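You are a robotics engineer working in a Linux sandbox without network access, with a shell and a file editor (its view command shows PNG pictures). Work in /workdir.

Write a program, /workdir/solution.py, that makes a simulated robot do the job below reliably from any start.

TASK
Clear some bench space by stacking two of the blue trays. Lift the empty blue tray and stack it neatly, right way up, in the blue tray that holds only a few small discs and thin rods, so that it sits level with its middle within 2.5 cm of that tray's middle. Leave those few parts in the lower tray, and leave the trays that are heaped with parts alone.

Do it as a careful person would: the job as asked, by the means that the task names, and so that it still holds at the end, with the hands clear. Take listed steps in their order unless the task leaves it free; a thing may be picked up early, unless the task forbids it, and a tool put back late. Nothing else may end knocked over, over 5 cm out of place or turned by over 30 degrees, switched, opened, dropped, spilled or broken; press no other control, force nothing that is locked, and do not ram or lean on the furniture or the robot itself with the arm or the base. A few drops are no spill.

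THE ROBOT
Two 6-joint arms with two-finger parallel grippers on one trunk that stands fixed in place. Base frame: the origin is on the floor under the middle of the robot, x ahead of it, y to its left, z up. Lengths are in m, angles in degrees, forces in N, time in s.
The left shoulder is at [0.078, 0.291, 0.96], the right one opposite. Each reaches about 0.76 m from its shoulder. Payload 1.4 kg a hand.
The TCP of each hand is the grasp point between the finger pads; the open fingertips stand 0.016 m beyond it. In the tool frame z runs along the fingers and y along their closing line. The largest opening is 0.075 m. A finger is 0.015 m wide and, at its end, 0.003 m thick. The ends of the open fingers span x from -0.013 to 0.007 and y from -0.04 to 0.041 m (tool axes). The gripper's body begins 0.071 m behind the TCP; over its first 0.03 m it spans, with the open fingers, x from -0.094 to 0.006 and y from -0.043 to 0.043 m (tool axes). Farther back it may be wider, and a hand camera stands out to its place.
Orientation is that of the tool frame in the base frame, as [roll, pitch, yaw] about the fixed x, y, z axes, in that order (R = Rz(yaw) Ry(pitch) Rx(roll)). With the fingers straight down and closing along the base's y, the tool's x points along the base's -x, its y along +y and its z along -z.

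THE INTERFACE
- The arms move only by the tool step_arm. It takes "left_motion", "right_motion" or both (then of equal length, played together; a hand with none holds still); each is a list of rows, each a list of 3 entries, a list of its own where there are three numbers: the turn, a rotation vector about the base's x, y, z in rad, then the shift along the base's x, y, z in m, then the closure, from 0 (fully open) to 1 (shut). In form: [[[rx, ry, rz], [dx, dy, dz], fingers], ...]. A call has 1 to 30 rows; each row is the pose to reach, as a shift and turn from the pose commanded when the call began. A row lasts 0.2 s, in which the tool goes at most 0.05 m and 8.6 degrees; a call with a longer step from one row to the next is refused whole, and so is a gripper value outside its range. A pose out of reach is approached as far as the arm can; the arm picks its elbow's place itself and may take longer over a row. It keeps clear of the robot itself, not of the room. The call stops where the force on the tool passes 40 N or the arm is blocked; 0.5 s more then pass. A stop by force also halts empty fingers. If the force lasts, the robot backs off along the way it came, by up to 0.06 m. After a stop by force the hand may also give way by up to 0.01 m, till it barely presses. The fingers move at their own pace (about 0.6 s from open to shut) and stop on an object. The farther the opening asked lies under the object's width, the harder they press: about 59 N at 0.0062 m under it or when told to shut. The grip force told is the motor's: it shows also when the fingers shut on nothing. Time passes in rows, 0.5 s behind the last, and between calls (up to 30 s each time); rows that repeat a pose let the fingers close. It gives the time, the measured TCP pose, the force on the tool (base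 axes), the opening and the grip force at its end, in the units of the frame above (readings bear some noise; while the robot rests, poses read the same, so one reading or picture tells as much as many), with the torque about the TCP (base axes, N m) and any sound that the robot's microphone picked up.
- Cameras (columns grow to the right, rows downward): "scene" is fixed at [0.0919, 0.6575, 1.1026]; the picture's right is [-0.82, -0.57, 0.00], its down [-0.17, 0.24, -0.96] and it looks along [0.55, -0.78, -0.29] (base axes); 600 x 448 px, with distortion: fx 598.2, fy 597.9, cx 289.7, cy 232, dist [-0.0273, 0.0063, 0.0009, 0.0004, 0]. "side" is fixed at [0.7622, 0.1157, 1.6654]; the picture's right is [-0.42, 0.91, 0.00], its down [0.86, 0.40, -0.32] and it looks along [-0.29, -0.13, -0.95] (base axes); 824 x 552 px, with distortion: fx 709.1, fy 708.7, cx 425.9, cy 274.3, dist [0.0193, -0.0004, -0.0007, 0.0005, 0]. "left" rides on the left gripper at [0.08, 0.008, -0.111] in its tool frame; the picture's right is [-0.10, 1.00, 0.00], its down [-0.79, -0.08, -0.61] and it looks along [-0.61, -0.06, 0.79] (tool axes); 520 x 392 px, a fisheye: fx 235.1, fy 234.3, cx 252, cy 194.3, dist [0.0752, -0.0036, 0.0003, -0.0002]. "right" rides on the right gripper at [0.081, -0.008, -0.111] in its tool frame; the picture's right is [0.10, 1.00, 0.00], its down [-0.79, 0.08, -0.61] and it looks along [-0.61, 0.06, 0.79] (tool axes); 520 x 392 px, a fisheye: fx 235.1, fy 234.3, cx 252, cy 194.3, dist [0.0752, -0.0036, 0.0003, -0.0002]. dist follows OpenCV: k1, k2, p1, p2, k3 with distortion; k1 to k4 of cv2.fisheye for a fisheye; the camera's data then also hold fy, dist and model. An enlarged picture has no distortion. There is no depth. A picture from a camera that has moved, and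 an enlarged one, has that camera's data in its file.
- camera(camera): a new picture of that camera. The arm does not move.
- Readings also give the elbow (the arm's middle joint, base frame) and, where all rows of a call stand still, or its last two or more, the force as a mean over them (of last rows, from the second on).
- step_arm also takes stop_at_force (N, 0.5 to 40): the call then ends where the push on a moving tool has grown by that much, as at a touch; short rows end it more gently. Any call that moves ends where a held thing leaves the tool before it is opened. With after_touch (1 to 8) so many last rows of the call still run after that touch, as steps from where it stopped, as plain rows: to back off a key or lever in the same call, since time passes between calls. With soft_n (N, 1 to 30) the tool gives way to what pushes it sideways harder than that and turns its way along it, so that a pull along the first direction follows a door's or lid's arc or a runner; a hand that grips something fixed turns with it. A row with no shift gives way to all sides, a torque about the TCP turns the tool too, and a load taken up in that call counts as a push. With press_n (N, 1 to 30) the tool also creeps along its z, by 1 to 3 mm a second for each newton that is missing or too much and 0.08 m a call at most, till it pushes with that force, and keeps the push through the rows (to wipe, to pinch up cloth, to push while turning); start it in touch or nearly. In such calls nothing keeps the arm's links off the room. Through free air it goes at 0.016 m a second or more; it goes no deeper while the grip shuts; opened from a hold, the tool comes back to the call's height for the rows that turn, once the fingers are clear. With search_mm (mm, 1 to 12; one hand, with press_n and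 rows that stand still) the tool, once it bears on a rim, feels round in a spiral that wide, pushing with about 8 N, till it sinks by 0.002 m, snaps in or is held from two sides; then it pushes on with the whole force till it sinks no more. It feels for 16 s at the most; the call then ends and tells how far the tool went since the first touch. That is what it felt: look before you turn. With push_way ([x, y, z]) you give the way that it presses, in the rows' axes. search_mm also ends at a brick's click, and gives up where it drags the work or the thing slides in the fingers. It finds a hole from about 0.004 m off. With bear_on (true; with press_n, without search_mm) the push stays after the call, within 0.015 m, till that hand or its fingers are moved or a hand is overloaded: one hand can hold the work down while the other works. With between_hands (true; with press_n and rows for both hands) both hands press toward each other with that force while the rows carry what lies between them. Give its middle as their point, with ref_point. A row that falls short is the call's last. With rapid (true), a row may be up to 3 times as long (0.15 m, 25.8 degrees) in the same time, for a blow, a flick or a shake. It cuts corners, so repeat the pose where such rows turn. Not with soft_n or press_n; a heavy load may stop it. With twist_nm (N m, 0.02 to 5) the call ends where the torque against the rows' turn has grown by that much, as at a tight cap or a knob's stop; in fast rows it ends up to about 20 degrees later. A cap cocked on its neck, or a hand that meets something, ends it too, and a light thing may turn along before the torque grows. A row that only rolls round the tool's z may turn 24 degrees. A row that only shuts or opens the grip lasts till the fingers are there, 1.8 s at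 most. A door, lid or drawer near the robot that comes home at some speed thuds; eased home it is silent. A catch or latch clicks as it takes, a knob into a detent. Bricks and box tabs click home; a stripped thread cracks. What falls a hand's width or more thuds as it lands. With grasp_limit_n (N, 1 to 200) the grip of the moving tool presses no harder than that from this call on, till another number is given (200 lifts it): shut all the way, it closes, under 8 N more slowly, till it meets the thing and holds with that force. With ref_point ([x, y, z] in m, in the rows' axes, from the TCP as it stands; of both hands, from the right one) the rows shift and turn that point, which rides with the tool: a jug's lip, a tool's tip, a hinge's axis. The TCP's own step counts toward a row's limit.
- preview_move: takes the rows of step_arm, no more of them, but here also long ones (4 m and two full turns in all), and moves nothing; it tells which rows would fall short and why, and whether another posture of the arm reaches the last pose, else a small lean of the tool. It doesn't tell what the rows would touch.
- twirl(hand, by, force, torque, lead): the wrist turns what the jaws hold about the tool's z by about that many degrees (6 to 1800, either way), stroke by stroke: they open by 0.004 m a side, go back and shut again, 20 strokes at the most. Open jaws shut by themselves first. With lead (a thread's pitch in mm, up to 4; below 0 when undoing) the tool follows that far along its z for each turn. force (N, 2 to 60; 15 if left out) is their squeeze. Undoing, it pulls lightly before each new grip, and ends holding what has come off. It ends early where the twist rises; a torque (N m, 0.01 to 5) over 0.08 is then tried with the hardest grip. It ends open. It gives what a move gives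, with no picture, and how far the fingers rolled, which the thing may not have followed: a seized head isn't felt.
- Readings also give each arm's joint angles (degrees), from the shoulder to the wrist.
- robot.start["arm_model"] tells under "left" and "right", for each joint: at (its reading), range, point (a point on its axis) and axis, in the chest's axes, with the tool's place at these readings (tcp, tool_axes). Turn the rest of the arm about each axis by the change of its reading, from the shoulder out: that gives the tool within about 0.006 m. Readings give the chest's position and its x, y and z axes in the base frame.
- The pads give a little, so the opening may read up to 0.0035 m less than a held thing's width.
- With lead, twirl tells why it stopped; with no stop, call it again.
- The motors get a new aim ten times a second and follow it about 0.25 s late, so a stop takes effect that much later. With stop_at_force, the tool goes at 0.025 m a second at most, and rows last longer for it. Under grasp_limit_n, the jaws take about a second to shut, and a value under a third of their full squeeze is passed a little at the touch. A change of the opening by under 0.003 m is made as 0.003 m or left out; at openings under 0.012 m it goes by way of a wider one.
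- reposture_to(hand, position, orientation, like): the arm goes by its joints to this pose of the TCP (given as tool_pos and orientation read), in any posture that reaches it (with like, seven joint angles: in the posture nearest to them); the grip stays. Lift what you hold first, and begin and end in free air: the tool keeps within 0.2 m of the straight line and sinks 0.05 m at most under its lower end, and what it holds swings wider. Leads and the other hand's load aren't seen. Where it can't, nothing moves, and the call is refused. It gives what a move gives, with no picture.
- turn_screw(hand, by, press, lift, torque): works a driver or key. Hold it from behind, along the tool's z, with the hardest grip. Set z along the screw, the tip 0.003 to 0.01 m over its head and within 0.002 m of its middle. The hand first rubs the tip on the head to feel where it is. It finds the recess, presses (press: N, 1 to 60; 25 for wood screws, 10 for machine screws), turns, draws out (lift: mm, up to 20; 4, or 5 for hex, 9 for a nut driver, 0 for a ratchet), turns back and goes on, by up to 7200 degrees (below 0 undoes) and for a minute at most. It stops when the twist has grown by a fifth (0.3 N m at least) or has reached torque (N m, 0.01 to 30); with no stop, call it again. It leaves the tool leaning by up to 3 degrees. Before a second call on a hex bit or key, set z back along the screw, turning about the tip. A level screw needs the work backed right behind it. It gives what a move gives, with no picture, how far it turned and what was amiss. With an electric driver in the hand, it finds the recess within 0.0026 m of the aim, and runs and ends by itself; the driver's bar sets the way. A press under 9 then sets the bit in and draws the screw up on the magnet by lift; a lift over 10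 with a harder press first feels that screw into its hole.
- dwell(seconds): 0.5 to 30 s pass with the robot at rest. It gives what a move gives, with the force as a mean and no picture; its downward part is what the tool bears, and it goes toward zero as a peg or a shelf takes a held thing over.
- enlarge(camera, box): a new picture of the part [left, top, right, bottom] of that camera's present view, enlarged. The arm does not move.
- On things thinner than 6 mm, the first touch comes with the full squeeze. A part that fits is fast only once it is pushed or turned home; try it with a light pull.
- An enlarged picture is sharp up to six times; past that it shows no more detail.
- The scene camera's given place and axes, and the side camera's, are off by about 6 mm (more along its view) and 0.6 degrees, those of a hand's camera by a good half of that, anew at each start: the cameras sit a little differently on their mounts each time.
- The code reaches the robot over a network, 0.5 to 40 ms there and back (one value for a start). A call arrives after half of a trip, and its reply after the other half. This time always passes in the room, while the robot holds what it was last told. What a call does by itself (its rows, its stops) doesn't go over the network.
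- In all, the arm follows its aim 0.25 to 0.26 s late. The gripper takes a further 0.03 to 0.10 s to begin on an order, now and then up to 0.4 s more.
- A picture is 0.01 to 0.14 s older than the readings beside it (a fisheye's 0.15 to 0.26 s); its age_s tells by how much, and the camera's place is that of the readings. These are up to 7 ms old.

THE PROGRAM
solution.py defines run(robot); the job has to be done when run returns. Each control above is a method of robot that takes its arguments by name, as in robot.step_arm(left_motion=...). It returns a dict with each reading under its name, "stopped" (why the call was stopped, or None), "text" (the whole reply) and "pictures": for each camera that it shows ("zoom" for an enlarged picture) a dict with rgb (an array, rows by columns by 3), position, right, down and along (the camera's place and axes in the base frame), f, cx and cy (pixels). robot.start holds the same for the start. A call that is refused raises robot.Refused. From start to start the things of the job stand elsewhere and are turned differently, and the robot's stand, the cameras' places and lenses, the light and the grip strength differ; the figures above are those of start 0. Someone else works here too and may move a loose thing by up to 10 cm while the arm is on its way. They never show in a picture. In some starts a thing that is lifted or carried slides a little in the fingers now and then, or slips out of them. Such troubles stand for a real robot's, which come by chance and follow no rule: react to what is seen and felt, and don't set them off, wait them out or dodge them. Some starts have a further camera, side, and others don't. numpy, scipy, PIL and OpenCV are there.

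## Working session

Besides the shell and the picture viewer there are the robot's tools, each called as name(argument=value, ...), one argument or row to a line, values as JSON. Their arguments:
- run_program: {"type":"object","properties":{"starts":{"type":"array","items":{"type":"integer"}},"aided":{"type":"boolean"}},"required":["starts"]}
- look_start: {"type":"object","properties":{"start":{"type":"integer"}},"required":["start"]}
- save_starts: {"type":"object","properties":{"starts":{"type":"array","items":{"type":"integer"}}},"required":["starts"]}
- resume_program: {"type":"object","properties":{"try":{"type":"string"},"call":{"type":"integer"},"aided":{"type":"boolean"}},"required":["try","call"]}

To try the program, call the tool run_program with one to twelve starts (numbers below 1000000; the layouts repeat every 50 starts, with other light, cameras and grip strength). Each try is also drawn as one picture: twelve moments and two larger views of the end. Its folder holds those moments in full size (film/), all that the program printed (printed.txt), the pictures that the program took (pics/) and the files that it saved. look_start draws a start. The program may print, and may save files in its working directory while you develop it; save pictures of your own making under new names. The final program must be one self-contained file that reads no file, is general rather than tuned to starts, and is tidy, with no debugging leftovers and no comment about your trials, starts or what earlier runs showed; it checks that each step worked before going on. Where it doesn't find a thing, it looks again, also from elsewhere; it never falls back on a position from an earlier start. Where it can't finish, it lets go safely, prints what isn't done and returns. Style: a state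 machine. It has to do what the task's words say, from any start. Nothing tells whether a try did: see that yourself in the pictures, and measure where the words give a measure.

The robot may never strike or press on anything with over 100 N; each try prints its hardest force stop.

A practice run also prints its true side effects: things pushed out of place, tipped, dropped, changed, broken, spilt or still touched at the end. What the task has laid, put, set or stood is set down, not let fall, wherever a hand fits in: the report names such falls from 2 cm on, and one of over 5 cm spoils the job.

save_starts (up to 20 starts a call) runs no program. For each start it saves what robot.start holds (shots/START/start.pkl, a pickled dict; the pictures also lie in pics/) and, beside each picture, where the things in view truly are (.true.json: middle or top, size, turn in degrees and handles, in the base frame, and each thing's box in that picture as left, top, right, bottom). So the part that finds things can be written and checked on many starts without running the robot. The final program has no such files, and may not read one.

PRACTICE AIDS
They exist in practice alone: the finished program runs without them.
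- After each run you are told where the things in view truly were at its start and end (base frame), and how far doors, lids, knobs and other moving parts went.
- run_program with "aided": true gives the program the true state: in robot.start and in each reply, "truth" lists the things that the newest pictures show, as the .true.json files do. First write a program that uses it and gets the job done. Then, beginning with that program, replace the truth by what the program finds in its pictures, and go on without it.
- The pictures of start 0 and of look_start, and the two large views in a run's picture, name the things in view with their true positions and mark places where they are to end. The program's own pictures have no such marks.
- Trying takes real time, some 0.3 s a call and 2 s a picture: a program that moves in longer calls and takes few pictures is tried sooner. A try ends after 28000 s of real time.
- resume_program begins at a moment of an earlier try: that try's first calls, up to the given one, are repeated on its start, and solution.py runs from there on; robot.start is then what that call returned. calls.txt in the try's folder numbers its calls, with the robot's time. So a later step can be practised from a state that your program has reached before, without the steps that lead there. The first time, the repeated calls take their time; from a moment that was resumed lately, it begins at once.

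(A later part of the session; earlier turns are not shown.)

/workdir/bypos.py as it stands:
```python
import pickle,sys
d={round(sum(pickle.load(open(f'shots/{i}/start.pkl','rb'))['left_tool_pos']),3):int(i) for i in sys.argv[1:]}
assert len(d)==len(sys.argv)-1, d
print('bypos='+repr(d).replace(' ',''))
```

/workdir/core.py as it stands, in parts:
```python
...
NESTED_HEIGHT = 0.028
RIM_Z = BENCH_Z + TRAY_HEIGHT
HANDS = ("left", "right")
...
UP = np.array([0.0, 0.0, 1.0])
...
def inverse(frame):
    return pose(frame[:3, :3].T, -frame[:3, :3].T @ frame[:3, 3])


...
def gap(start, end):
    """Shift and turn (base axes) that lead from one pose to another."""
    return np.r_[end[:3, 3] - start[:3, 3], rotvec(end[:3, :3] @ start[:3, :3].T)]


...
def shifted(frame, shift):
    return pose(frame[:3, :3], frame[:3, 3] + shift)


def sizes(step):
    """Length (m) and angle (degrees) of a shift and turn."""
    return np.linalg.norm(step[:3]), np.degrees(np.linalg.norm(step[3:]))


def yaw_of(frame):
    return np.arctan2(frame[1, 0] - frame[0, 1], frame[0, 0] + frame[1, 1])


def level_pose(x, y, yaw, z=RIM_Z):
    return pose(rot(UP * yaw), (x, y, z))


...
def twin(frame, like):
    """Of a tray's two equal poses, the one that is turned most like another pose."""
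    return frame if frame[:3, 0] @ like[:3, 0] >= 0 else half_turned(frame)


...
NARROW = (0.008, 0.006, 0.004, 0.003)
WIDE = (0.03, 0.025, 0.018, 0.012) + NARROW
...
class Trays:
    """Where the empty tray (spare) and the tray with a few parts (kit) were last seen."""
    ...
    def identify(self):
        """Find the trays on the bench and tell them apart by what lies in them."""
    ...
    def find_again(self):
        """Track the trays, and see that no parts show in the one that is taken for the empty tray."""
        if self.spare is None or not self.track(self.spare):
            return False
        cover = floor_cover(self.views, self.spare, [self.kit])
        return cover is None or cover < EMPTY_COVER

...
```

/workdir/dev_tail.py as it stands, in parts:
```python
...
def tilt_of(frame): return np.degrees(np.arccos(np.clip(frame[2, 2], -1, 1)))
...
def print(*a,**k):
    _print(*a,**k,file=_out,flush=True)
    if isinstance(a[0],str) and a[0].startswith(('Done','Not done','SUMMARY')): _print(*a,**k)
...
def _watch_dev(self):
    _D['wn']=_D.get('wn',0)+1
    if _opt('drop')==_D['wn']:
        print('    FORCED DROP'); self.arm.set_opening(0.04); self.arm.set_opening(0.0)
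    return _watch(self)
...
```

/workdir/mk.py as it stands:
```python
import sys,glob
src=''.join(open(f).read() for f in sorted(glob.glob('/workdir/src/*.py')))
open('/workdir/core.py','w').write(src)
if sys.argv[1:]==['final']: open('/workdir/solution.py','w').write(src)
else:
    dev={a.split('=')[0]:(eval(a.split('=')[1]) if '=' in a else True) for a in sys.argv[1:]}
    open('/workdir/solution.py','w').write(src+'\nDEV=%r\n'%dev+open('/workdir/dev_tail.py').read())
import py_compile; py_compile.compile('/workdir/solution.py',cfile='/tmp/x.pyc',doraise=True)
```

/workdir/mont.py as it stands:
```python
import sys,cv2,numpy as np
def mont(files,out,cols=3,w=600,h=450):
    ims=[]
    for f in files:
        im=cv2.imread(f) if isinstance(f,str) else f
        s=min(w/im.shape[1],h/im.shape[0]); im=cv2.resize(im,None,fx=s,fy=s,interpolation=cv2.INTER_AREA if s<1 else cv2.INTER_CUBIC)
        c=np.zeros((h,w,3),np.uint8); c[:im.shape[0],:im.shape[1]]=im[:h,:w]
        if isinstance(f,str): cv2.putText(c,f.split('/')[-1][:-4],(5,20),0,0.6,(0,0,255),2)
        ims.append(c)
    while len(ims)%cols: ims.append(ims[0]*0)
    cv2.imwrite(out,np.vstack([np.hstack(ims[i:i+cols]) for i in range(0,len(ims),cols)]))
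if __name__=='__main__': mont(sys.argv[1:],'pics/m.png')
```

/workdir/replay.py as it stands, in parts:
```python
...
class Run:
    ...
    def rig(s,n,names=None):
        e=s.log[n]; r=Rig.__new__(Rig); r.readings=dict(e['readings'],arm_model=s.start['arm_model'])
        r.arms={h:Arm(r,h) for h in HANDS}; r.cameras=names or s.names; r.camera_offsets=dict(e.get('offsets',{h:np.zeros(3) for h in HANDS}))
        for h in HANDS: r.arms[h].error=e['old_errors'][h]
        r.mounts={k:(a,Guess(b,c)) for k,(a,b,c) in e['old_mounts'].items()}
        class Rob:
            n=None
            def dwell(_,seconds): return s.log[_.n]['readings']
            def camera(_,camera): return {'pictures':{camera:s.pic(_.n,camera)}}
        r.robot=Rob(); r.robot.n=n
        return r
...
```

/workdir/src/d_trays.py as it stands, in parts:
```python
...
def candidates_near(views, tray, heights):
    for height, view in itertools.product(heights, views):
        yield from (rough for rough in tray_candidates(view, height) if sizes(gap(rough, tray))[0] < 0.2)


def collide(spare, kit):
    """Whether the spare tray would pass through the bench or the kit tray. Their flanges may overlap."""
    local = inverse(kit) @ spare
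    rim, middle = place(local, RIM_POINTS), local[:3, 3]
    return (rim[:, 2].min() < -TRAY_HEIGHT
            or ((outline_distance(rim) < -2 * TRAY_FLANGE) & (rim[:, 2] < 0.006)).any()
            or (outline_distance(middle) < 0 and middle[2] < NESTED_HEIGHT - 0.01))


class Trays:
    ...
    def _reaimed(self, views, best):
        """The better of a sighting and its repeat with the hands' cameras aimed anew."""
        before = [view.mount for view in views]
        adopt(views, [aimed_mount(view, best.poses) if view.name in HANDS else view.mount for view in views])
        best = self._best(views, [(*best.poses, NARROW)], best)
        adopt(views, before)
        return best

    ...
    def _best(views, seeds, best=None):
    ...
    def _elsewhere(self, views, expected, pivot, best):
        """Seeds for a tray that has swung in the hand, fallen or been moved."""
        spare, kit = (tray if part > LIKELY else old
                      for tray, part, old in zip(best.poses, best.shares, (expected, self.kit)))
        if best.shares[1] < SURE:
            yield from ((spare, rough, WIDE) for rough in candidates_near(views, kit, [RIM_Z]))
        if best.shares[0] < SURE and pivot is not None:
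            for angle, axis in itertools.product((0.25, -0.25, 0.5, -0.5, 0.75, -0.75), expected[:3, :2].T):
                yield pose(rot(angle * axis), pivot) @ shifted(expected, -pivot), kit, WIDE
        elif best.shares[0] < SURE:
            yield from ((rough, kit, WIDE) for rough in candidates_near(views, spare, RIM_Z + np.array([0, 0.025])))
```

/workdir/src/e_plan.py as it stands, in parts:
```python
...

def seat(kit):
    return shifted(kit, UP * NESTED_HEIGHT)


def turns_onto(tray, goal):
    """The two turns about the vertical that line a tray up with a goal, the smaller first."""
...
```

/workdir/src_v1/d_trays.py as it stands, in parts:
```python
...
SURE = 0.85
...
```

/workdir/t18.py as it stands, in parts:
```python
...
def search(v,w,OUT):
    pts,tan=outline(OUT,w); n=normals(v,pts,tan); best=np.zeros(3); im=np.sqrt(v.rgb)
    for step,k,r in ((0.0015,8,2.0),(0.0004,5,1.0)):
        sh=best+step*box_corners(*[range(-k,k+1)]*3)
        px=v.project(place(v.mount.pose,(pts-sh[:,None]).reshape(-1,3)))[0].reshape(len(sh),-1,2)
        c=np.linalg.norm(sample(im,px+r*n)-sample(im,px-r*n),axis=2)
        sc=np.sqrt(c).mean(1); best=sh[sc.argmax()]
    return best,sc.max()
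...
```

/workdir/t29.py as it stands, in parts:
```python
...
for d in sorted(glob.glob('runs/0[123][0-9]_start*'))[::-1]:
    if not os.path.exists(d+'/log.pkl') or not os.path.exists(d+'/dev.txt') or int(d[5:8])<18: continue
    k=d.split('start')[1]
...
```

run_program(
  starts=[20,21,22,23,24,2,5,9,13,16],
  aided=true,
)

```text
start 20: the program ran to its end; ended at 126 s after 160 calls; force stops 0; side effects: none; picture: runs/030_start20/film.png
truly, at the start (base frame, m): spare tray middle [0.632, -0.124, 0.768], turned 135.0 degrees; kit tray middle [0.537, 0.162, 0.768], turned -56.0 degrees; insulating sleeve middle [0.504, 0.07, 0.755], turned 44.0 degrees; insulating sleeve middle [0.526, 0.085, 0.755], turned 35.0 degrees; insulating sleeve middle [0.549, 0.1, 0.755], turned 26.0 degrees; wired heater core middle [0.548, 0.189, 0.757], turned 39.0 degrees; wired heater core middle [0.577, 0.212, 0.757], turned 35.0 degrees; wired heater core middle [0.606, 0.236, 0.757], turned 31.0 degrees
truly, at the end (base frame, m): spare tray middle [0.532, 0.165, 0.797], turned 125.0 degrees; kit tray middle [0.531, 0.165, 0.768], turned -56.0 degrees
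Done: the empty tray sits level in the tray with the few parts.
SUMMARY SURV:3 CHOO:2 APPR:2 GRAS:2 LIFT:2 CARR:3 SET_:1 RELE:2 ALIG:2 INSE:1 fails 0 swings ['l1', 'l1', 'i1']

start 21: the program ran to its end; ended at 113 s after 146 calls; force stops 0; side effects: none; picture: runs/030_start21/film.png
truly, at the start (base frame, m): spare tray middle [0.634, -0.041, 0.768], turned 135.0 degrees; kit tray middle [0.457, 0.152, 0.768], turned -30.0 degrees; wired heater core middle [0.456, 0.181, 0.757], turned 65.0 degrees; wired heater core middle [0.472, 0.214, 0.757], turned 61.0 degrees; wired heater core middle [0.488, 0.248, 0.757], turned 57.0 degrees; insulating sleeve middle [0.494, 0.101, 0.755], turned 52.0 degrees; insulating sleeve middle [0.48, 0.077, 0.755], turned 61.0 degrees; insulating sleeve middle [0.467, 0.054, 0.755], turned 70.0 degrees; disc tub lid middle [0.764, 0.156, 0.798], turned -45.0 degrees; disc tub middle [0.764, 0.156, 0.775], turned -45.0 degrees
truly, at the end (base frame, m): spare tray middle [0.453, 0.151, 0.796], turned 149.0 degrees; kit tray middle [0.453, 0.152, 0.768], turned -31.0 degrees
Done: the empty tray sits level in the tray with the few parts.
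SUMMARY SURV:3 CHOO:2 APPR:2 GRAS:2 LIFT:2 CARR:2 SET_:1 RELE:2 ALIG:1 INSE:1 fails 0 swings ['l1', 'l0', 'i1']

start 22: the program ran to its end; ended at 125 s after 173 calls; force stops 0; side effects: none; picture: runs/030_start22/film.png
truly, at the start (base frame, m): spare tray middle [0.587, -0.102, 0.768], turned 135.0 degrees; kit tray middle [0.37, 0.132, 0.768], turned -78.0 degrees; wired heater core middle [0.391, 0.153, 0.757], turned 17.0 degrees; insulating sleeve middle [0.331, 0.065, 0.755], turned 13.0 degrees; insulating sleeve middle [0.305, 0.059, 0.755], turned 22.0 degrees; insulating sleeve middle [0.358, 0.07, 0.755], turned 4.0 degrees; wired heater core middle [0.426, 0.164, 0.756], turned 13.0 degrees; wired heater core middle [0.461, 0.175, 0.756], turned 9.0 degrees
truly, at the end (base frame, m): spare tray middle [0.367, 0.129, 0.796], turned 103.0 degrees; kit tray middle [0.367, 0.129, 0.768], turned -77.0 degrees; top left small parts cabinet drawer middle [0.7, 0.482, 0.984], slid to 0.0 (shut 0.0, open 0.125)
truly, parts that move: top left small parts cabinet drawer slides from 0 (shut) to 125 (open) mm: 0 at the start, 0 to 0 on the way, 0 at the end
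Done: the empty tray sits level in the tray with the few parts.
SUMMARY SURV:3 CHOO:2 APPR:2 GRAS:2 LIFT:2 CARR:2 SET_:1 RELE:2 ALIG:1 INSE:1 fails 0 swings ['l2', 'l4', 'i3']

start 23: the program ran to its end; ended at 180 s after 234 calls; force stops 0; side effects: none; picture: runs/030_start23/film.png
truly, at the start (base frame, m): spare tray middle [0.61, -0.085, 0.768], turned 135.0 degrees; kit tray middle [0.363, 0.124, 0.768], turned -42.0 degrees; wired heater core middle [0.368, 0.153, 0.757], turned 53.0 degrees; wired heater core middle [0.391, 0.182, 0.757], turned 49.0 degrees; insulating sleeve middle [0.389, 0.066, 0.755], turned 40.0 degrees; insulating sleeve middle [0.371, 0.046, 0.755], turned 49.0 degrees; wired heater core middle [0.413, 0.211, 0.757], turned 45.0 degrees; insulating sleeve middle [0.352, 0.026, 0.755], turned 58.0 degrees
truly, at the end (base frame, m): spare tray middle [0.368, 0.118, 0.796], turned 138.0 degrees; kit tray middle [0.368, 0.117, 0.768], turned -43.0 degrees; top left small parts cabinet drawer middle [0.7, 0.481, 0.984], slid to 0.0 (shut 0.0, open 0.125)
truly, parts that move: top left small parts cabinet drawer slides from 0 (shut) to 125 (open) mm: 0 at the start, 0 to 0 on the way, 0 at the end; middle third small parts cabinet drawer slides from 0 (shut) to 125 (open) mm: 0 at the start, 0 to 0 on the way, 0 at the end; bottom third small parts cabinet drawer slides from 0 (shut) to 125 (open) mm: 0 at the start, 0 to 0 on the way, 0 at the end
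Done: the empty tray sits level in the tray with the few parts.
SUMMARY SURV:4 CHOO:3 APPR:3 GRAS:3 LIFT:3 SET_:2 RELE:3 CARR:2 ALIG:3 INSE:2 fails 0 swings ['l11', 'l1', 'l1', 'i1', 'i1']

start 24: the program ran to its end; ended at 169 s after 203 calls; force stops 0; side effects: none; picture: runs/030_start24/film.png
truly, at the start (base frame, m): spare tray middle [0.574, -0.034, 0.768], turned 135.0 degrees; kit tray middle [0.471, 0.301, 0.768], turned 167.0 degrees; insulating sleeve middle [0.42, 0.339, 0.755], turned -111.0 degrees; insulating sleeve middle [0.426, 0.365, 0.755], turned -102.0 degrees; insulating sleeve middle [0.433, 0.392, 0.755], turned -93.0 degrees; wired heater core middle [0.48, 0.273, 0.757], turned -98.0 degrees; wired heater core middle [0.475, 0.237, 0.757], turned -102.0 degrees; wired heater core middle [0.469, 0.2, 0.757], turned -106.0 degrees; fibre wick middle [0.738, 0.454, 0.867], turned 45.0 degrees; top left small parts cabinet drawer middle [0.7, 0.552, 0.984], slid to 0.0 (shut 0.0, open 0.125); middle left small parts cabinet drawer middle [0.7, 0.552, 0.887], slid to 0.0 (shut 0.0, open 0.125); disc tub lid middle [0.728, 0.191, 0.798], turned -45.0 degrees; fibre wick middle [0.759, 0.475, 0.867], turned 49.0 degrees; bottom left small parts cabinet drawer middle [0.7, 0.552, 0.79], slid to 0.0 (shut 0.0, open 0.125); top second small parts cabinet drawer middle [0.768, 0.484, 0.984], slid to 0.0 (shut 0.0, open 0.125); middle second small parts cabinet drawer middle [0.768, 0.484, 0.887], slid to 0.0 (shut 0.0, open 0.125)
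truly, at the end (base frame, m): spare tray middle [0.471, 0.301, 0.796], turned 167.0 degrees; kit tray middle [0.47, 0.3, 0.768], turned 167.0 degrees
truly, parts that move: top left small parts cabinet drawer slides from 0 (shut) to 125 (open) mm: 0 at the start, 0 to 0 on the way, 0 at the end; middle left small parts cabinet drawer slides from 0 (shut) to 125 (open) mm: 0 at the start, 0 to 0 on the way, 0 at the end; bottom left small parts cabinet drawer slides from 0 (shut) to 125 (open) mm: 0 at the start, 0 to 0 on the way, 0 at the end; top second small parts cabinet drawer slides from 0 (shut) to 125 (open) mm: 0 at the start, 0 to 0 on the way, 0 at the end; middle second small parts cabinet drawer slides from 0 (shut) to 125 (open) mm: 0 at the start, 0 to 0 on the way, 0 at the end; bottom second small parts cabinet drawer slides from 0 (shut) to 125 (open) mm: 0 at the start, 0 to 0 on the way, 0 at the end
Done: the empty tray sits level in the tray with the few parts.
SUMMARY SURV:4 CHOO:3 APPR:3 GRAS:3 LIFT:3 SET_:2 RELE:3 CARR:2 ALIG:1 INSE:1 fails 0 swings ['l14', 'l2', 'l4', 'i6']

start 2: the program ran to its end; ended at 123 s after 156 calls; force stops 0; side effects: none; picture: runs/030_start2/film.png
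truly, at the start (base frame, m): spare tray middle [0.58, -0.102, 0.768], turned 135.0 degrees; kit tray middle [0.457, 0.23, 0.768], turned -35.0 degrees; wired heater core middle [0.459, 0.259, 0.757], turned 60.0 degrees; insulating sleeve middle [0.46, 0.132, 0.755], turned 65.0 degrees; insulating sleeve middle [0.475, 0.154, 0.755], turned 56.0 degrees; insulating sleeve middle [0.491, 0.176, 0.755], turned 47.0 degrees; wired heater core middle [0.478, 0.291, 0.757], turned 56.0 degrees; wired heater core middle [0.496, 0.323, 0.757], turned 52.0 degrees; plastic shell middle [0.669, 0.45, 0.869], turned 45.0 degrees; disc tub lid middle [0.728, 0.12, 0.798], turned -45.0 degrees; fibre wick middle [0.738, 0.383, 0.867], turned 45.0 degrees; disc tub middle [0.728, 0.12, 0.775], turned -45.0 degrees; plastic shell middle [0.69, 0.472, 0.869], turned 49.0 degrees
truly, at the end (base frame, m): spare tray middle [0.453, 0.229, 0.796], turned 144.0 degrees; kit tray middle [0.452, 0.229, 0.768], turned -36.0 degrees; top left small parts cabinet drawer middle [0.7, 0.481, 0.984], slid to 0.0 (shut 0.0, open 0.125)
truly, parts that move: top left small parts cabinet drawer slides from 0 (shut) to 125 (open) mm: 0 at the start, 0 to 0 on the way, 0 at the end; middle second small parts cabinet drawer slides from 0 (shut) to 125 (open) mm: 0 at the start, 0 to 0 on the way, 0 at the end; bottom second small parts cabinet drawer slides from 0 (shut) to 125 (open) mm: 0 at the start, 0 to 0 on the way, 0 at the end; middle left small parts cabinet drawer slides from 0 (shut) to 125 (open) mm: 0 at the start, 0 to 0 on the way, 0 at the end; bottom left small parts cabinet drawer slides from 0 (shut) to 125 (open) mm: 0 at the start, 0 to 0 on the way, 0 at the end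; top second small parts cabinet drawer slides from 0 (shut) to 125 (open) mm: 0 at the start, 0 to 0 on the way, 0 at the end
Done: the empty tray sits level in the tray with the few parts.
SUMMARY SURV:3 CHOO:2 APPR:2 GRAS:2 LIFT:2 CARR:3 SET_:1 RELE:2 ALIG:1 INSE:1 fails 0 swings ['l4', 'l1', 'i3']

start 5: the program ran to its end; ended at 118 s after 146 calls; force stops 0; side effects: none; picture: runs/030_start5/film.png
truly, at the start (base frame, m): spare tray middle [0.59, -0.103, 0.768], turned 135.0 degrees; kit tray middle [0.452, 0.202, 0.768], turned -150.0 degrees; insulating sleeve middle [0.389, 0.194, 0.755], turned -68.0 degrees; insulating sleeve middle [0.376, 0.218, 0.755], turned -59.0 degrees; insulating sleeve middle [0.362, 0.241, 0.755], turned -50.0 degrees; wired heater core middle [0.478, 0.188, 0.757], turned -55.0 degrees; wired heater core middle [0.499, 0.157, 0.757], turned -59.0 degrees; wired heater core middle [0.52, 0.127, 0.757], turned -63.0 degrees
truly, at the end (base frame, m): spare tray middle [0.451, 0.197, 0.796], turned -150.0 degrees; kit tray middle [0.451, 0.197, 0.768], turned -150.0 degrees; top left small parts cabinet drawer middle [0.7, 0.481, 0.984], slid to 0.0 (shut 0.0, open 0.125)
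truly, parts that move: top left small parts cabinet drawer slides from 0 (shut) to 125 (open) mm: 0 at the start, 0 to 0 on the way, 0 at the end
Done: the empty tray sits level in the tray with the few parts.
SUMMARY SURV:3 CHOO:2 APPR:2 GRAS:2 LIFT:2 CARR:2 SET_:1 RELE:2 ALIG:2 INSE:1 fails 0 swings ['l1', 'l1', 'i2']

start 9: the program ran to its end; ended at 202 s after 249 calls; force stops 0; side effects: none; picture: runs/030_start9/film.png
truly, at the start (base frame, m): spare tray middle [0.62, -0.109, 0.768], turned 135.0 degrees; kit tray middle [0.519, 0.208, 0.768], turned 149.0 degrees; insulating sleeve middle [0.482, 0.259, 0.755], turned -129.0 degrees; insulating sleeve middle [0.496, 0.283, 0.755], turned -120.0 degrees; wired heater core middle [0.503, 0.145, 0.757], turned -120.0 degrees; wired heater core middle [0.487, 0.112, 0.757], turned -124.0 degrees; wired heater core middle [0.52, 0.179, 0.757], turned -116.0 degrees; insulating sleeve middle [0.51, 0.306, 0.755], turned -111.0 degrees
truly, at the end (base frame, m): spare tray middle [0.507, 0.216, 0.796], turned 150.0 degrees; kit tray middle [0.506, 0.216, 0.768], turned 150.0 degrees
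truly, parts that move: top left small parts cabinet drawer slides from 0 (shut) to 125 (open) mm: 0 at the start, 0 to 0 on the way, 0 at the end; middle left small parts cabinet drawer slides from 0 (shut) to 125 (open) mm: 0 at the start, 0 to 0 on the way, 0 at the end; top second small parts cabinet drawer slides from 0 (shut) to 125 (open) mm: 0 at the start, 0 to 0 on the way, 0 at the end; middle second small parts cabinet drawer slides from 0 (shut) to 125 (open) mm: 0 at the start, 0 to 0 on the way, 0 at the end; bottom left small parts cabinet drawer slides from 0 (shut) to 125 (open) mm: 0 at the start, 0 to 0 on the way, 0 at the end; bottom second small parts cabinet drawer slides from 0 (shut) to 125 (open) mm: 0 at the start, 0 to 0 on the way, 0 at the end
Done: the empty tray sits level in the tray with the few parts.
SUMMARY SURV:5 CHOO:4 APPR:4 GRAS:3 LIFT:3 SET_:2 RELE:3 CARR:2 ALIG:3 INSE:2 fails 0 swings ['l12', 'l1', 'l1', 'i6', 'i6']

start 13: the program ran to its end; ended at 180 s after 229 calls; force stops 0; side effects: none; picture: runs/030_start13/film.png
truly, at the start (base frame, m): spare tray middle [0.613, -0.053, 0.768], turned 135.0 degrees; kit tray middle [0.486, 0.205, 0.768], turned -137.0 degrees; insulating sleeve middle [0.39, 0.223, 0.755], turned -37.0 degrees; insulating sleeve middle [0.409, 0.204, 0.755], turned -46.0 degrees; insulating sleeve middle [0.427, 0.184, 0.755], turned -55.0 degrees; wired heater core middle [0.515, 0.198, 0.757], turned -42.0 degrees; wired heater core middle [0.542, 0.173, 0.757], turned -46.0 degrees; wired heater core middle [0.57, 0.148, 0.757], turned -50.0 degrees; plastic shell middle [0.669, 0.45, 0.869], turned 45.0 degrees; plastic shell middle [0.69, 0.472, 0.869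], turned 49.0 degrees; fibre wick middle [0.738, 0.383, 0.867], turned 45.0 degrees
truly, at the end (base frame, m): spare tray middle [0.487, 0.201, 0.796], turned -137.0 degrees; kit tray middle [0.487, 0.201, 0.768], turned -137.0 degrees; top left small parts cabinet drawer middle [0.7, 0.481, 0.984], slid to 0.0 (shut 0.0, open 0.125)
truly, parts that move: top left small parts cabinet drawer slides from 0 (shut) to 125 (open) mm: 0 at the start, 0 to 0 on the way, 0 at the end; middle second small parts cabinet drawer slides from 0 (shut) to 125 (open) mm: 0 at the start, 0 to 0 on the way, 0 at the end; middle left small parts cabinet drawer slides from 0 (shut) to 125 (open) mm: 0 at the start, 0 to 0 on the way, 0 at the end; bottom second small parts cabinet drawer slides from 0 (shut) to 125 (open) mm: 0 at the start, 0 to 0 on the way, 0 at the end; bottom left small parts cabinet drawer slides from 0 (shut) to 125 (open) mm: 0 at the start, 0 to 0 on the way, 0 at the end
Done: the empty tray sits level in the tray with the few parts.
SUMMARY SURV:5 CHOO:4 APPR:4 GRAS:3 LIFT:3 SET_:2 RELE:3 CARR:2 ALIG:2 INSE:1 fails 0 swings ['l9', 'l1', 'l3', 'i2']

start 16: the program ran to its end; ended at 119 s after 154 calls; force stops 0; side effects: none; picture: runs/030_start16/film.png
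truly, at the start (base frame, m): spare tray middle [0.635, -0.102, 0.768], turned 135.0 degrees; kit tray middle [0.485, 0.119, 0.768], turned -46.0 degrees; wired heater core middle [0.492, 0.148, 0.757], turned 49.0 degrees; wired heater core middle [0.516, 0.175, 0.757], turned 45.0 degrees; insulating sleeve middle [0.488, 0.041, 0.755], turned 45.0 degrees; insulating sleeve middle [0.469, 0.022, 0.755], turned 54.0 degrees; insulating sleeve middle [0.508, 0.06, 0.755], turned 36.0 degrees; wired heater core middle [0.541, 0.203, 0.757], turned 41.0 degrees; disc tub lid middle [0.728, 0.191, 0.798], turned -45.0 degrees; disc tub middle [0.728, 0.191, 0.775], turned -45.0 degrees
truly, at the end (base frame, m): spare tray middle [0.48, 0.12, 0.796], turned 134.0 degrees; kit tray middle [0.48, 0.12, 0.768], turned -46.0 degrees
Done: the empty tray sits level in the tray with the few parts.
SUMMARY SURV:3 CHOO:2 APPR:2 GRAS:2 LIFT:2 CARR:3 SET_:1 RELE:2 ALIG:1 INSE:1 fails 0 swings ['l0', 'l4', 'i3']
```

```bash
cd /workdir && cat > t30.py <<'EOF'
from replay import *
import re
rng=np.random.default_rng(1)
def d(T): return '(%.0f %.0f %.0f y%.0f t%.0f)' % (*(T[:3,3]*1000), np.degrees(yaw_of(T)) % 180, tilt_of(T))
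for dd in sys.argv[1:]:
    R=Run(dd); txt=open(R.d+'/dev.txt').read()
    k=txt.find('FORCED DROP')
    if k<0: k=txt.find('left the tool')
    m=re.search(r'SURVEY[^\n]*\n\s+#(\d+)',txt[k:]); n=int(m.group(1)); e=R.log[n]
    res=[]
    for names in ([R.names,R.names[:3]] if len(R.names)>3 else [R.names]):
        for rep in range(4):
            r0=R.rig(1,names); T=Trays(r0); T.identify(); r0.robot.n=n
            for h in HANDS: r0.arms[h].error=e['old_errors'][h]
            ref=e['spare']; off=np.zeros(2)
            if len(names)<len(R.names): off=(T.kit-R.log[1]['kit'])[:2,3]
            T.kit=shifted(e['before'][1],np.r_[off,0])
            a=rng.uniform(0,6.28); L=rng.uniform(0.02,0.11)
            T.spare=level_pose(ref[0,3]+L*np.cos(a),ref[1,3]+L*np.sin(a),yaw_of(ref)+rng.uniform(-.4,.4),0.861)
            t=time.time(); ok=T.find_again(); t=time.time()-t
            g=gap(inverse(twin(e['kit'],T.kit))@twin(ref,T.spare),inverse(T.kit)@T.spare); l,an=sizes(g)
            res.append(('.' if l<0.005 and an<2 else 'WRONG%s'%d(T.spare)) if ok else ('id' if T.identify() else 'lost'))
        res.append('|')
    print(dd,n,d(e['spare']),'dist %.0f'%(1000*np.linalg.norm((e['spare']-e['kit'])[:2,3])),*res,'%.0fs'%t,flush=True)
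EOF
(timeout 570 python t30.py 030_start20 030_start21 030_start22 030_start23 030_start24 030_start2 024_start0 022_start15 > /tmp/a.txt 2>&1 &) ; timeout 570 python t30.py 030_start5 030_start9 030_start13 030_start16 025_start1 025_start8 025_start0; sleep 20; cat /tmp/a.txt
```

```text
030_start5 7 (522 32 814 y2 t11) dist 181 . . . . | . . . . | 4s
030_start9 16 (569 116 822 y154 t0) dist 98 . . . . | . . . . | 1s
030_start13 16 (501 144 822 y42 t0) dist 59 . . . . | . . . . | 1s
030_start16 7 (603 -55 787 y134 t1) dist 211 . . . . | . . . . | 5s
025_start1 7 (563 87 818 y6 t12) dist 173 . . . . | . . . . | 1s
025_start8 9 (470 173 811 y155 t5) dist 6 . . . . | . . . . | 2s
025_start0 12 (522 204 812 y141 t5) dist 5 . . . . | . lost WRONG(524 201 809 y142 t5) WRONG(526 201 807 y141 t5) | 7s
030_start20 7 (610 -55 788 y128 t1) dist 226 . . . . | . . . . | 5s
030_start21 8 (557 36 813 y138 t14) dist 152 . . . . | . . . . | 1s
030_start22 7 (477 -4 811 y102 t17) dist 166 . . . . | . . . . | 3s
030_start23 13 (438 60 821 y138 t1) dist 91 . . . . | . . . . | 1s
030_start24 13 (530 148 821 y162 t0) dist 158 . . . . | . . . . | 1s
030_start2 8 (533 27 805 y141 t13) dist 215 . . . . | . . . . | 5s
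024_start0 8 (502 179 812 y142 t7) dist 4 . . . . | . . . . | 1s
```

```bash
cd /workdir && tail -1 /tmp/a.txt && python - <<'EOF'
p='src/d_trays.py'; s=open(p).read()
a='''            yield from ((rough, kit, WIDE) for rough in candidates_near(views, spare, RIM_Z + np.array([0, 0.025])))
'''
assert a in s
s=s.replace(a,a+'''            yield seat(kit), kit, WIDE
''')
s=s.replace('''def collide(spare, kit):''','''def seat(kit):
    return shifted(kit, UP * NESTED_HEIGHT)


def collide(spare, kit):''')
open(p,'w').write(s)
p='src/e_plan.py'; s=open(p).read()
s=s.replace('''def seat(kit):
    return shifted(kit, UP * NESTED_HEIGHT)


''','')
open(p,'w').write(s)
EOF
timeout 570 python t30.py 025_start1 025_start8 025_start0 025_start0 025_start0 024_start0; python t25.py
```

```text
024_start0 8 (502 179 812 y142 t7) dist 4 . . . . | . . . . | 1s
025_start1 7 (563 87 818 y6 t12) dist 173 . . . . | . . . . | 5s
025_start8 9 (470 173 811 y155 t5) dist 6 . . . . | . . . . | 1s
025_start0 12 (522 204 812 y141 t5) dist 5 . . . . | lost . lost . | 6s
025_start0 12 (522 204 812 y141 t5) dist 5 . . . . | lost lost lost lost | 11s
025_start0 12 (522 204 812 y141 t5) dist 5 . . . . | lost lost lost . | 1s
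024_start0 8 (502 179 812 y142 t7) dist 4 . . . . | . . . . | 1s
4 0.3 track True (606 -53 788 y132.6 t1.2) (468 100 786 y132.7 t0.0) nested False
4 0.45 track True (606 -53 788 y132.6 t1.2) (468 100 786 y132.7 t0.0) nested False
identify True (607 -54 787 y132.6 t0.3) (468 100 785 y132.7 t0.0)
3 0.3 track True (606 -56 788 y132.5 t1.1) (468 99 786 y132.5 t0.0) nested False
3 0.45 track True (606 -56 788 y132.5 t1.1) (468 99 786 y132.5 t0.0) nested False
identify True (607 -58 787 y132.5 t0.3) (468 98 785 y132.5 t0.0)
```

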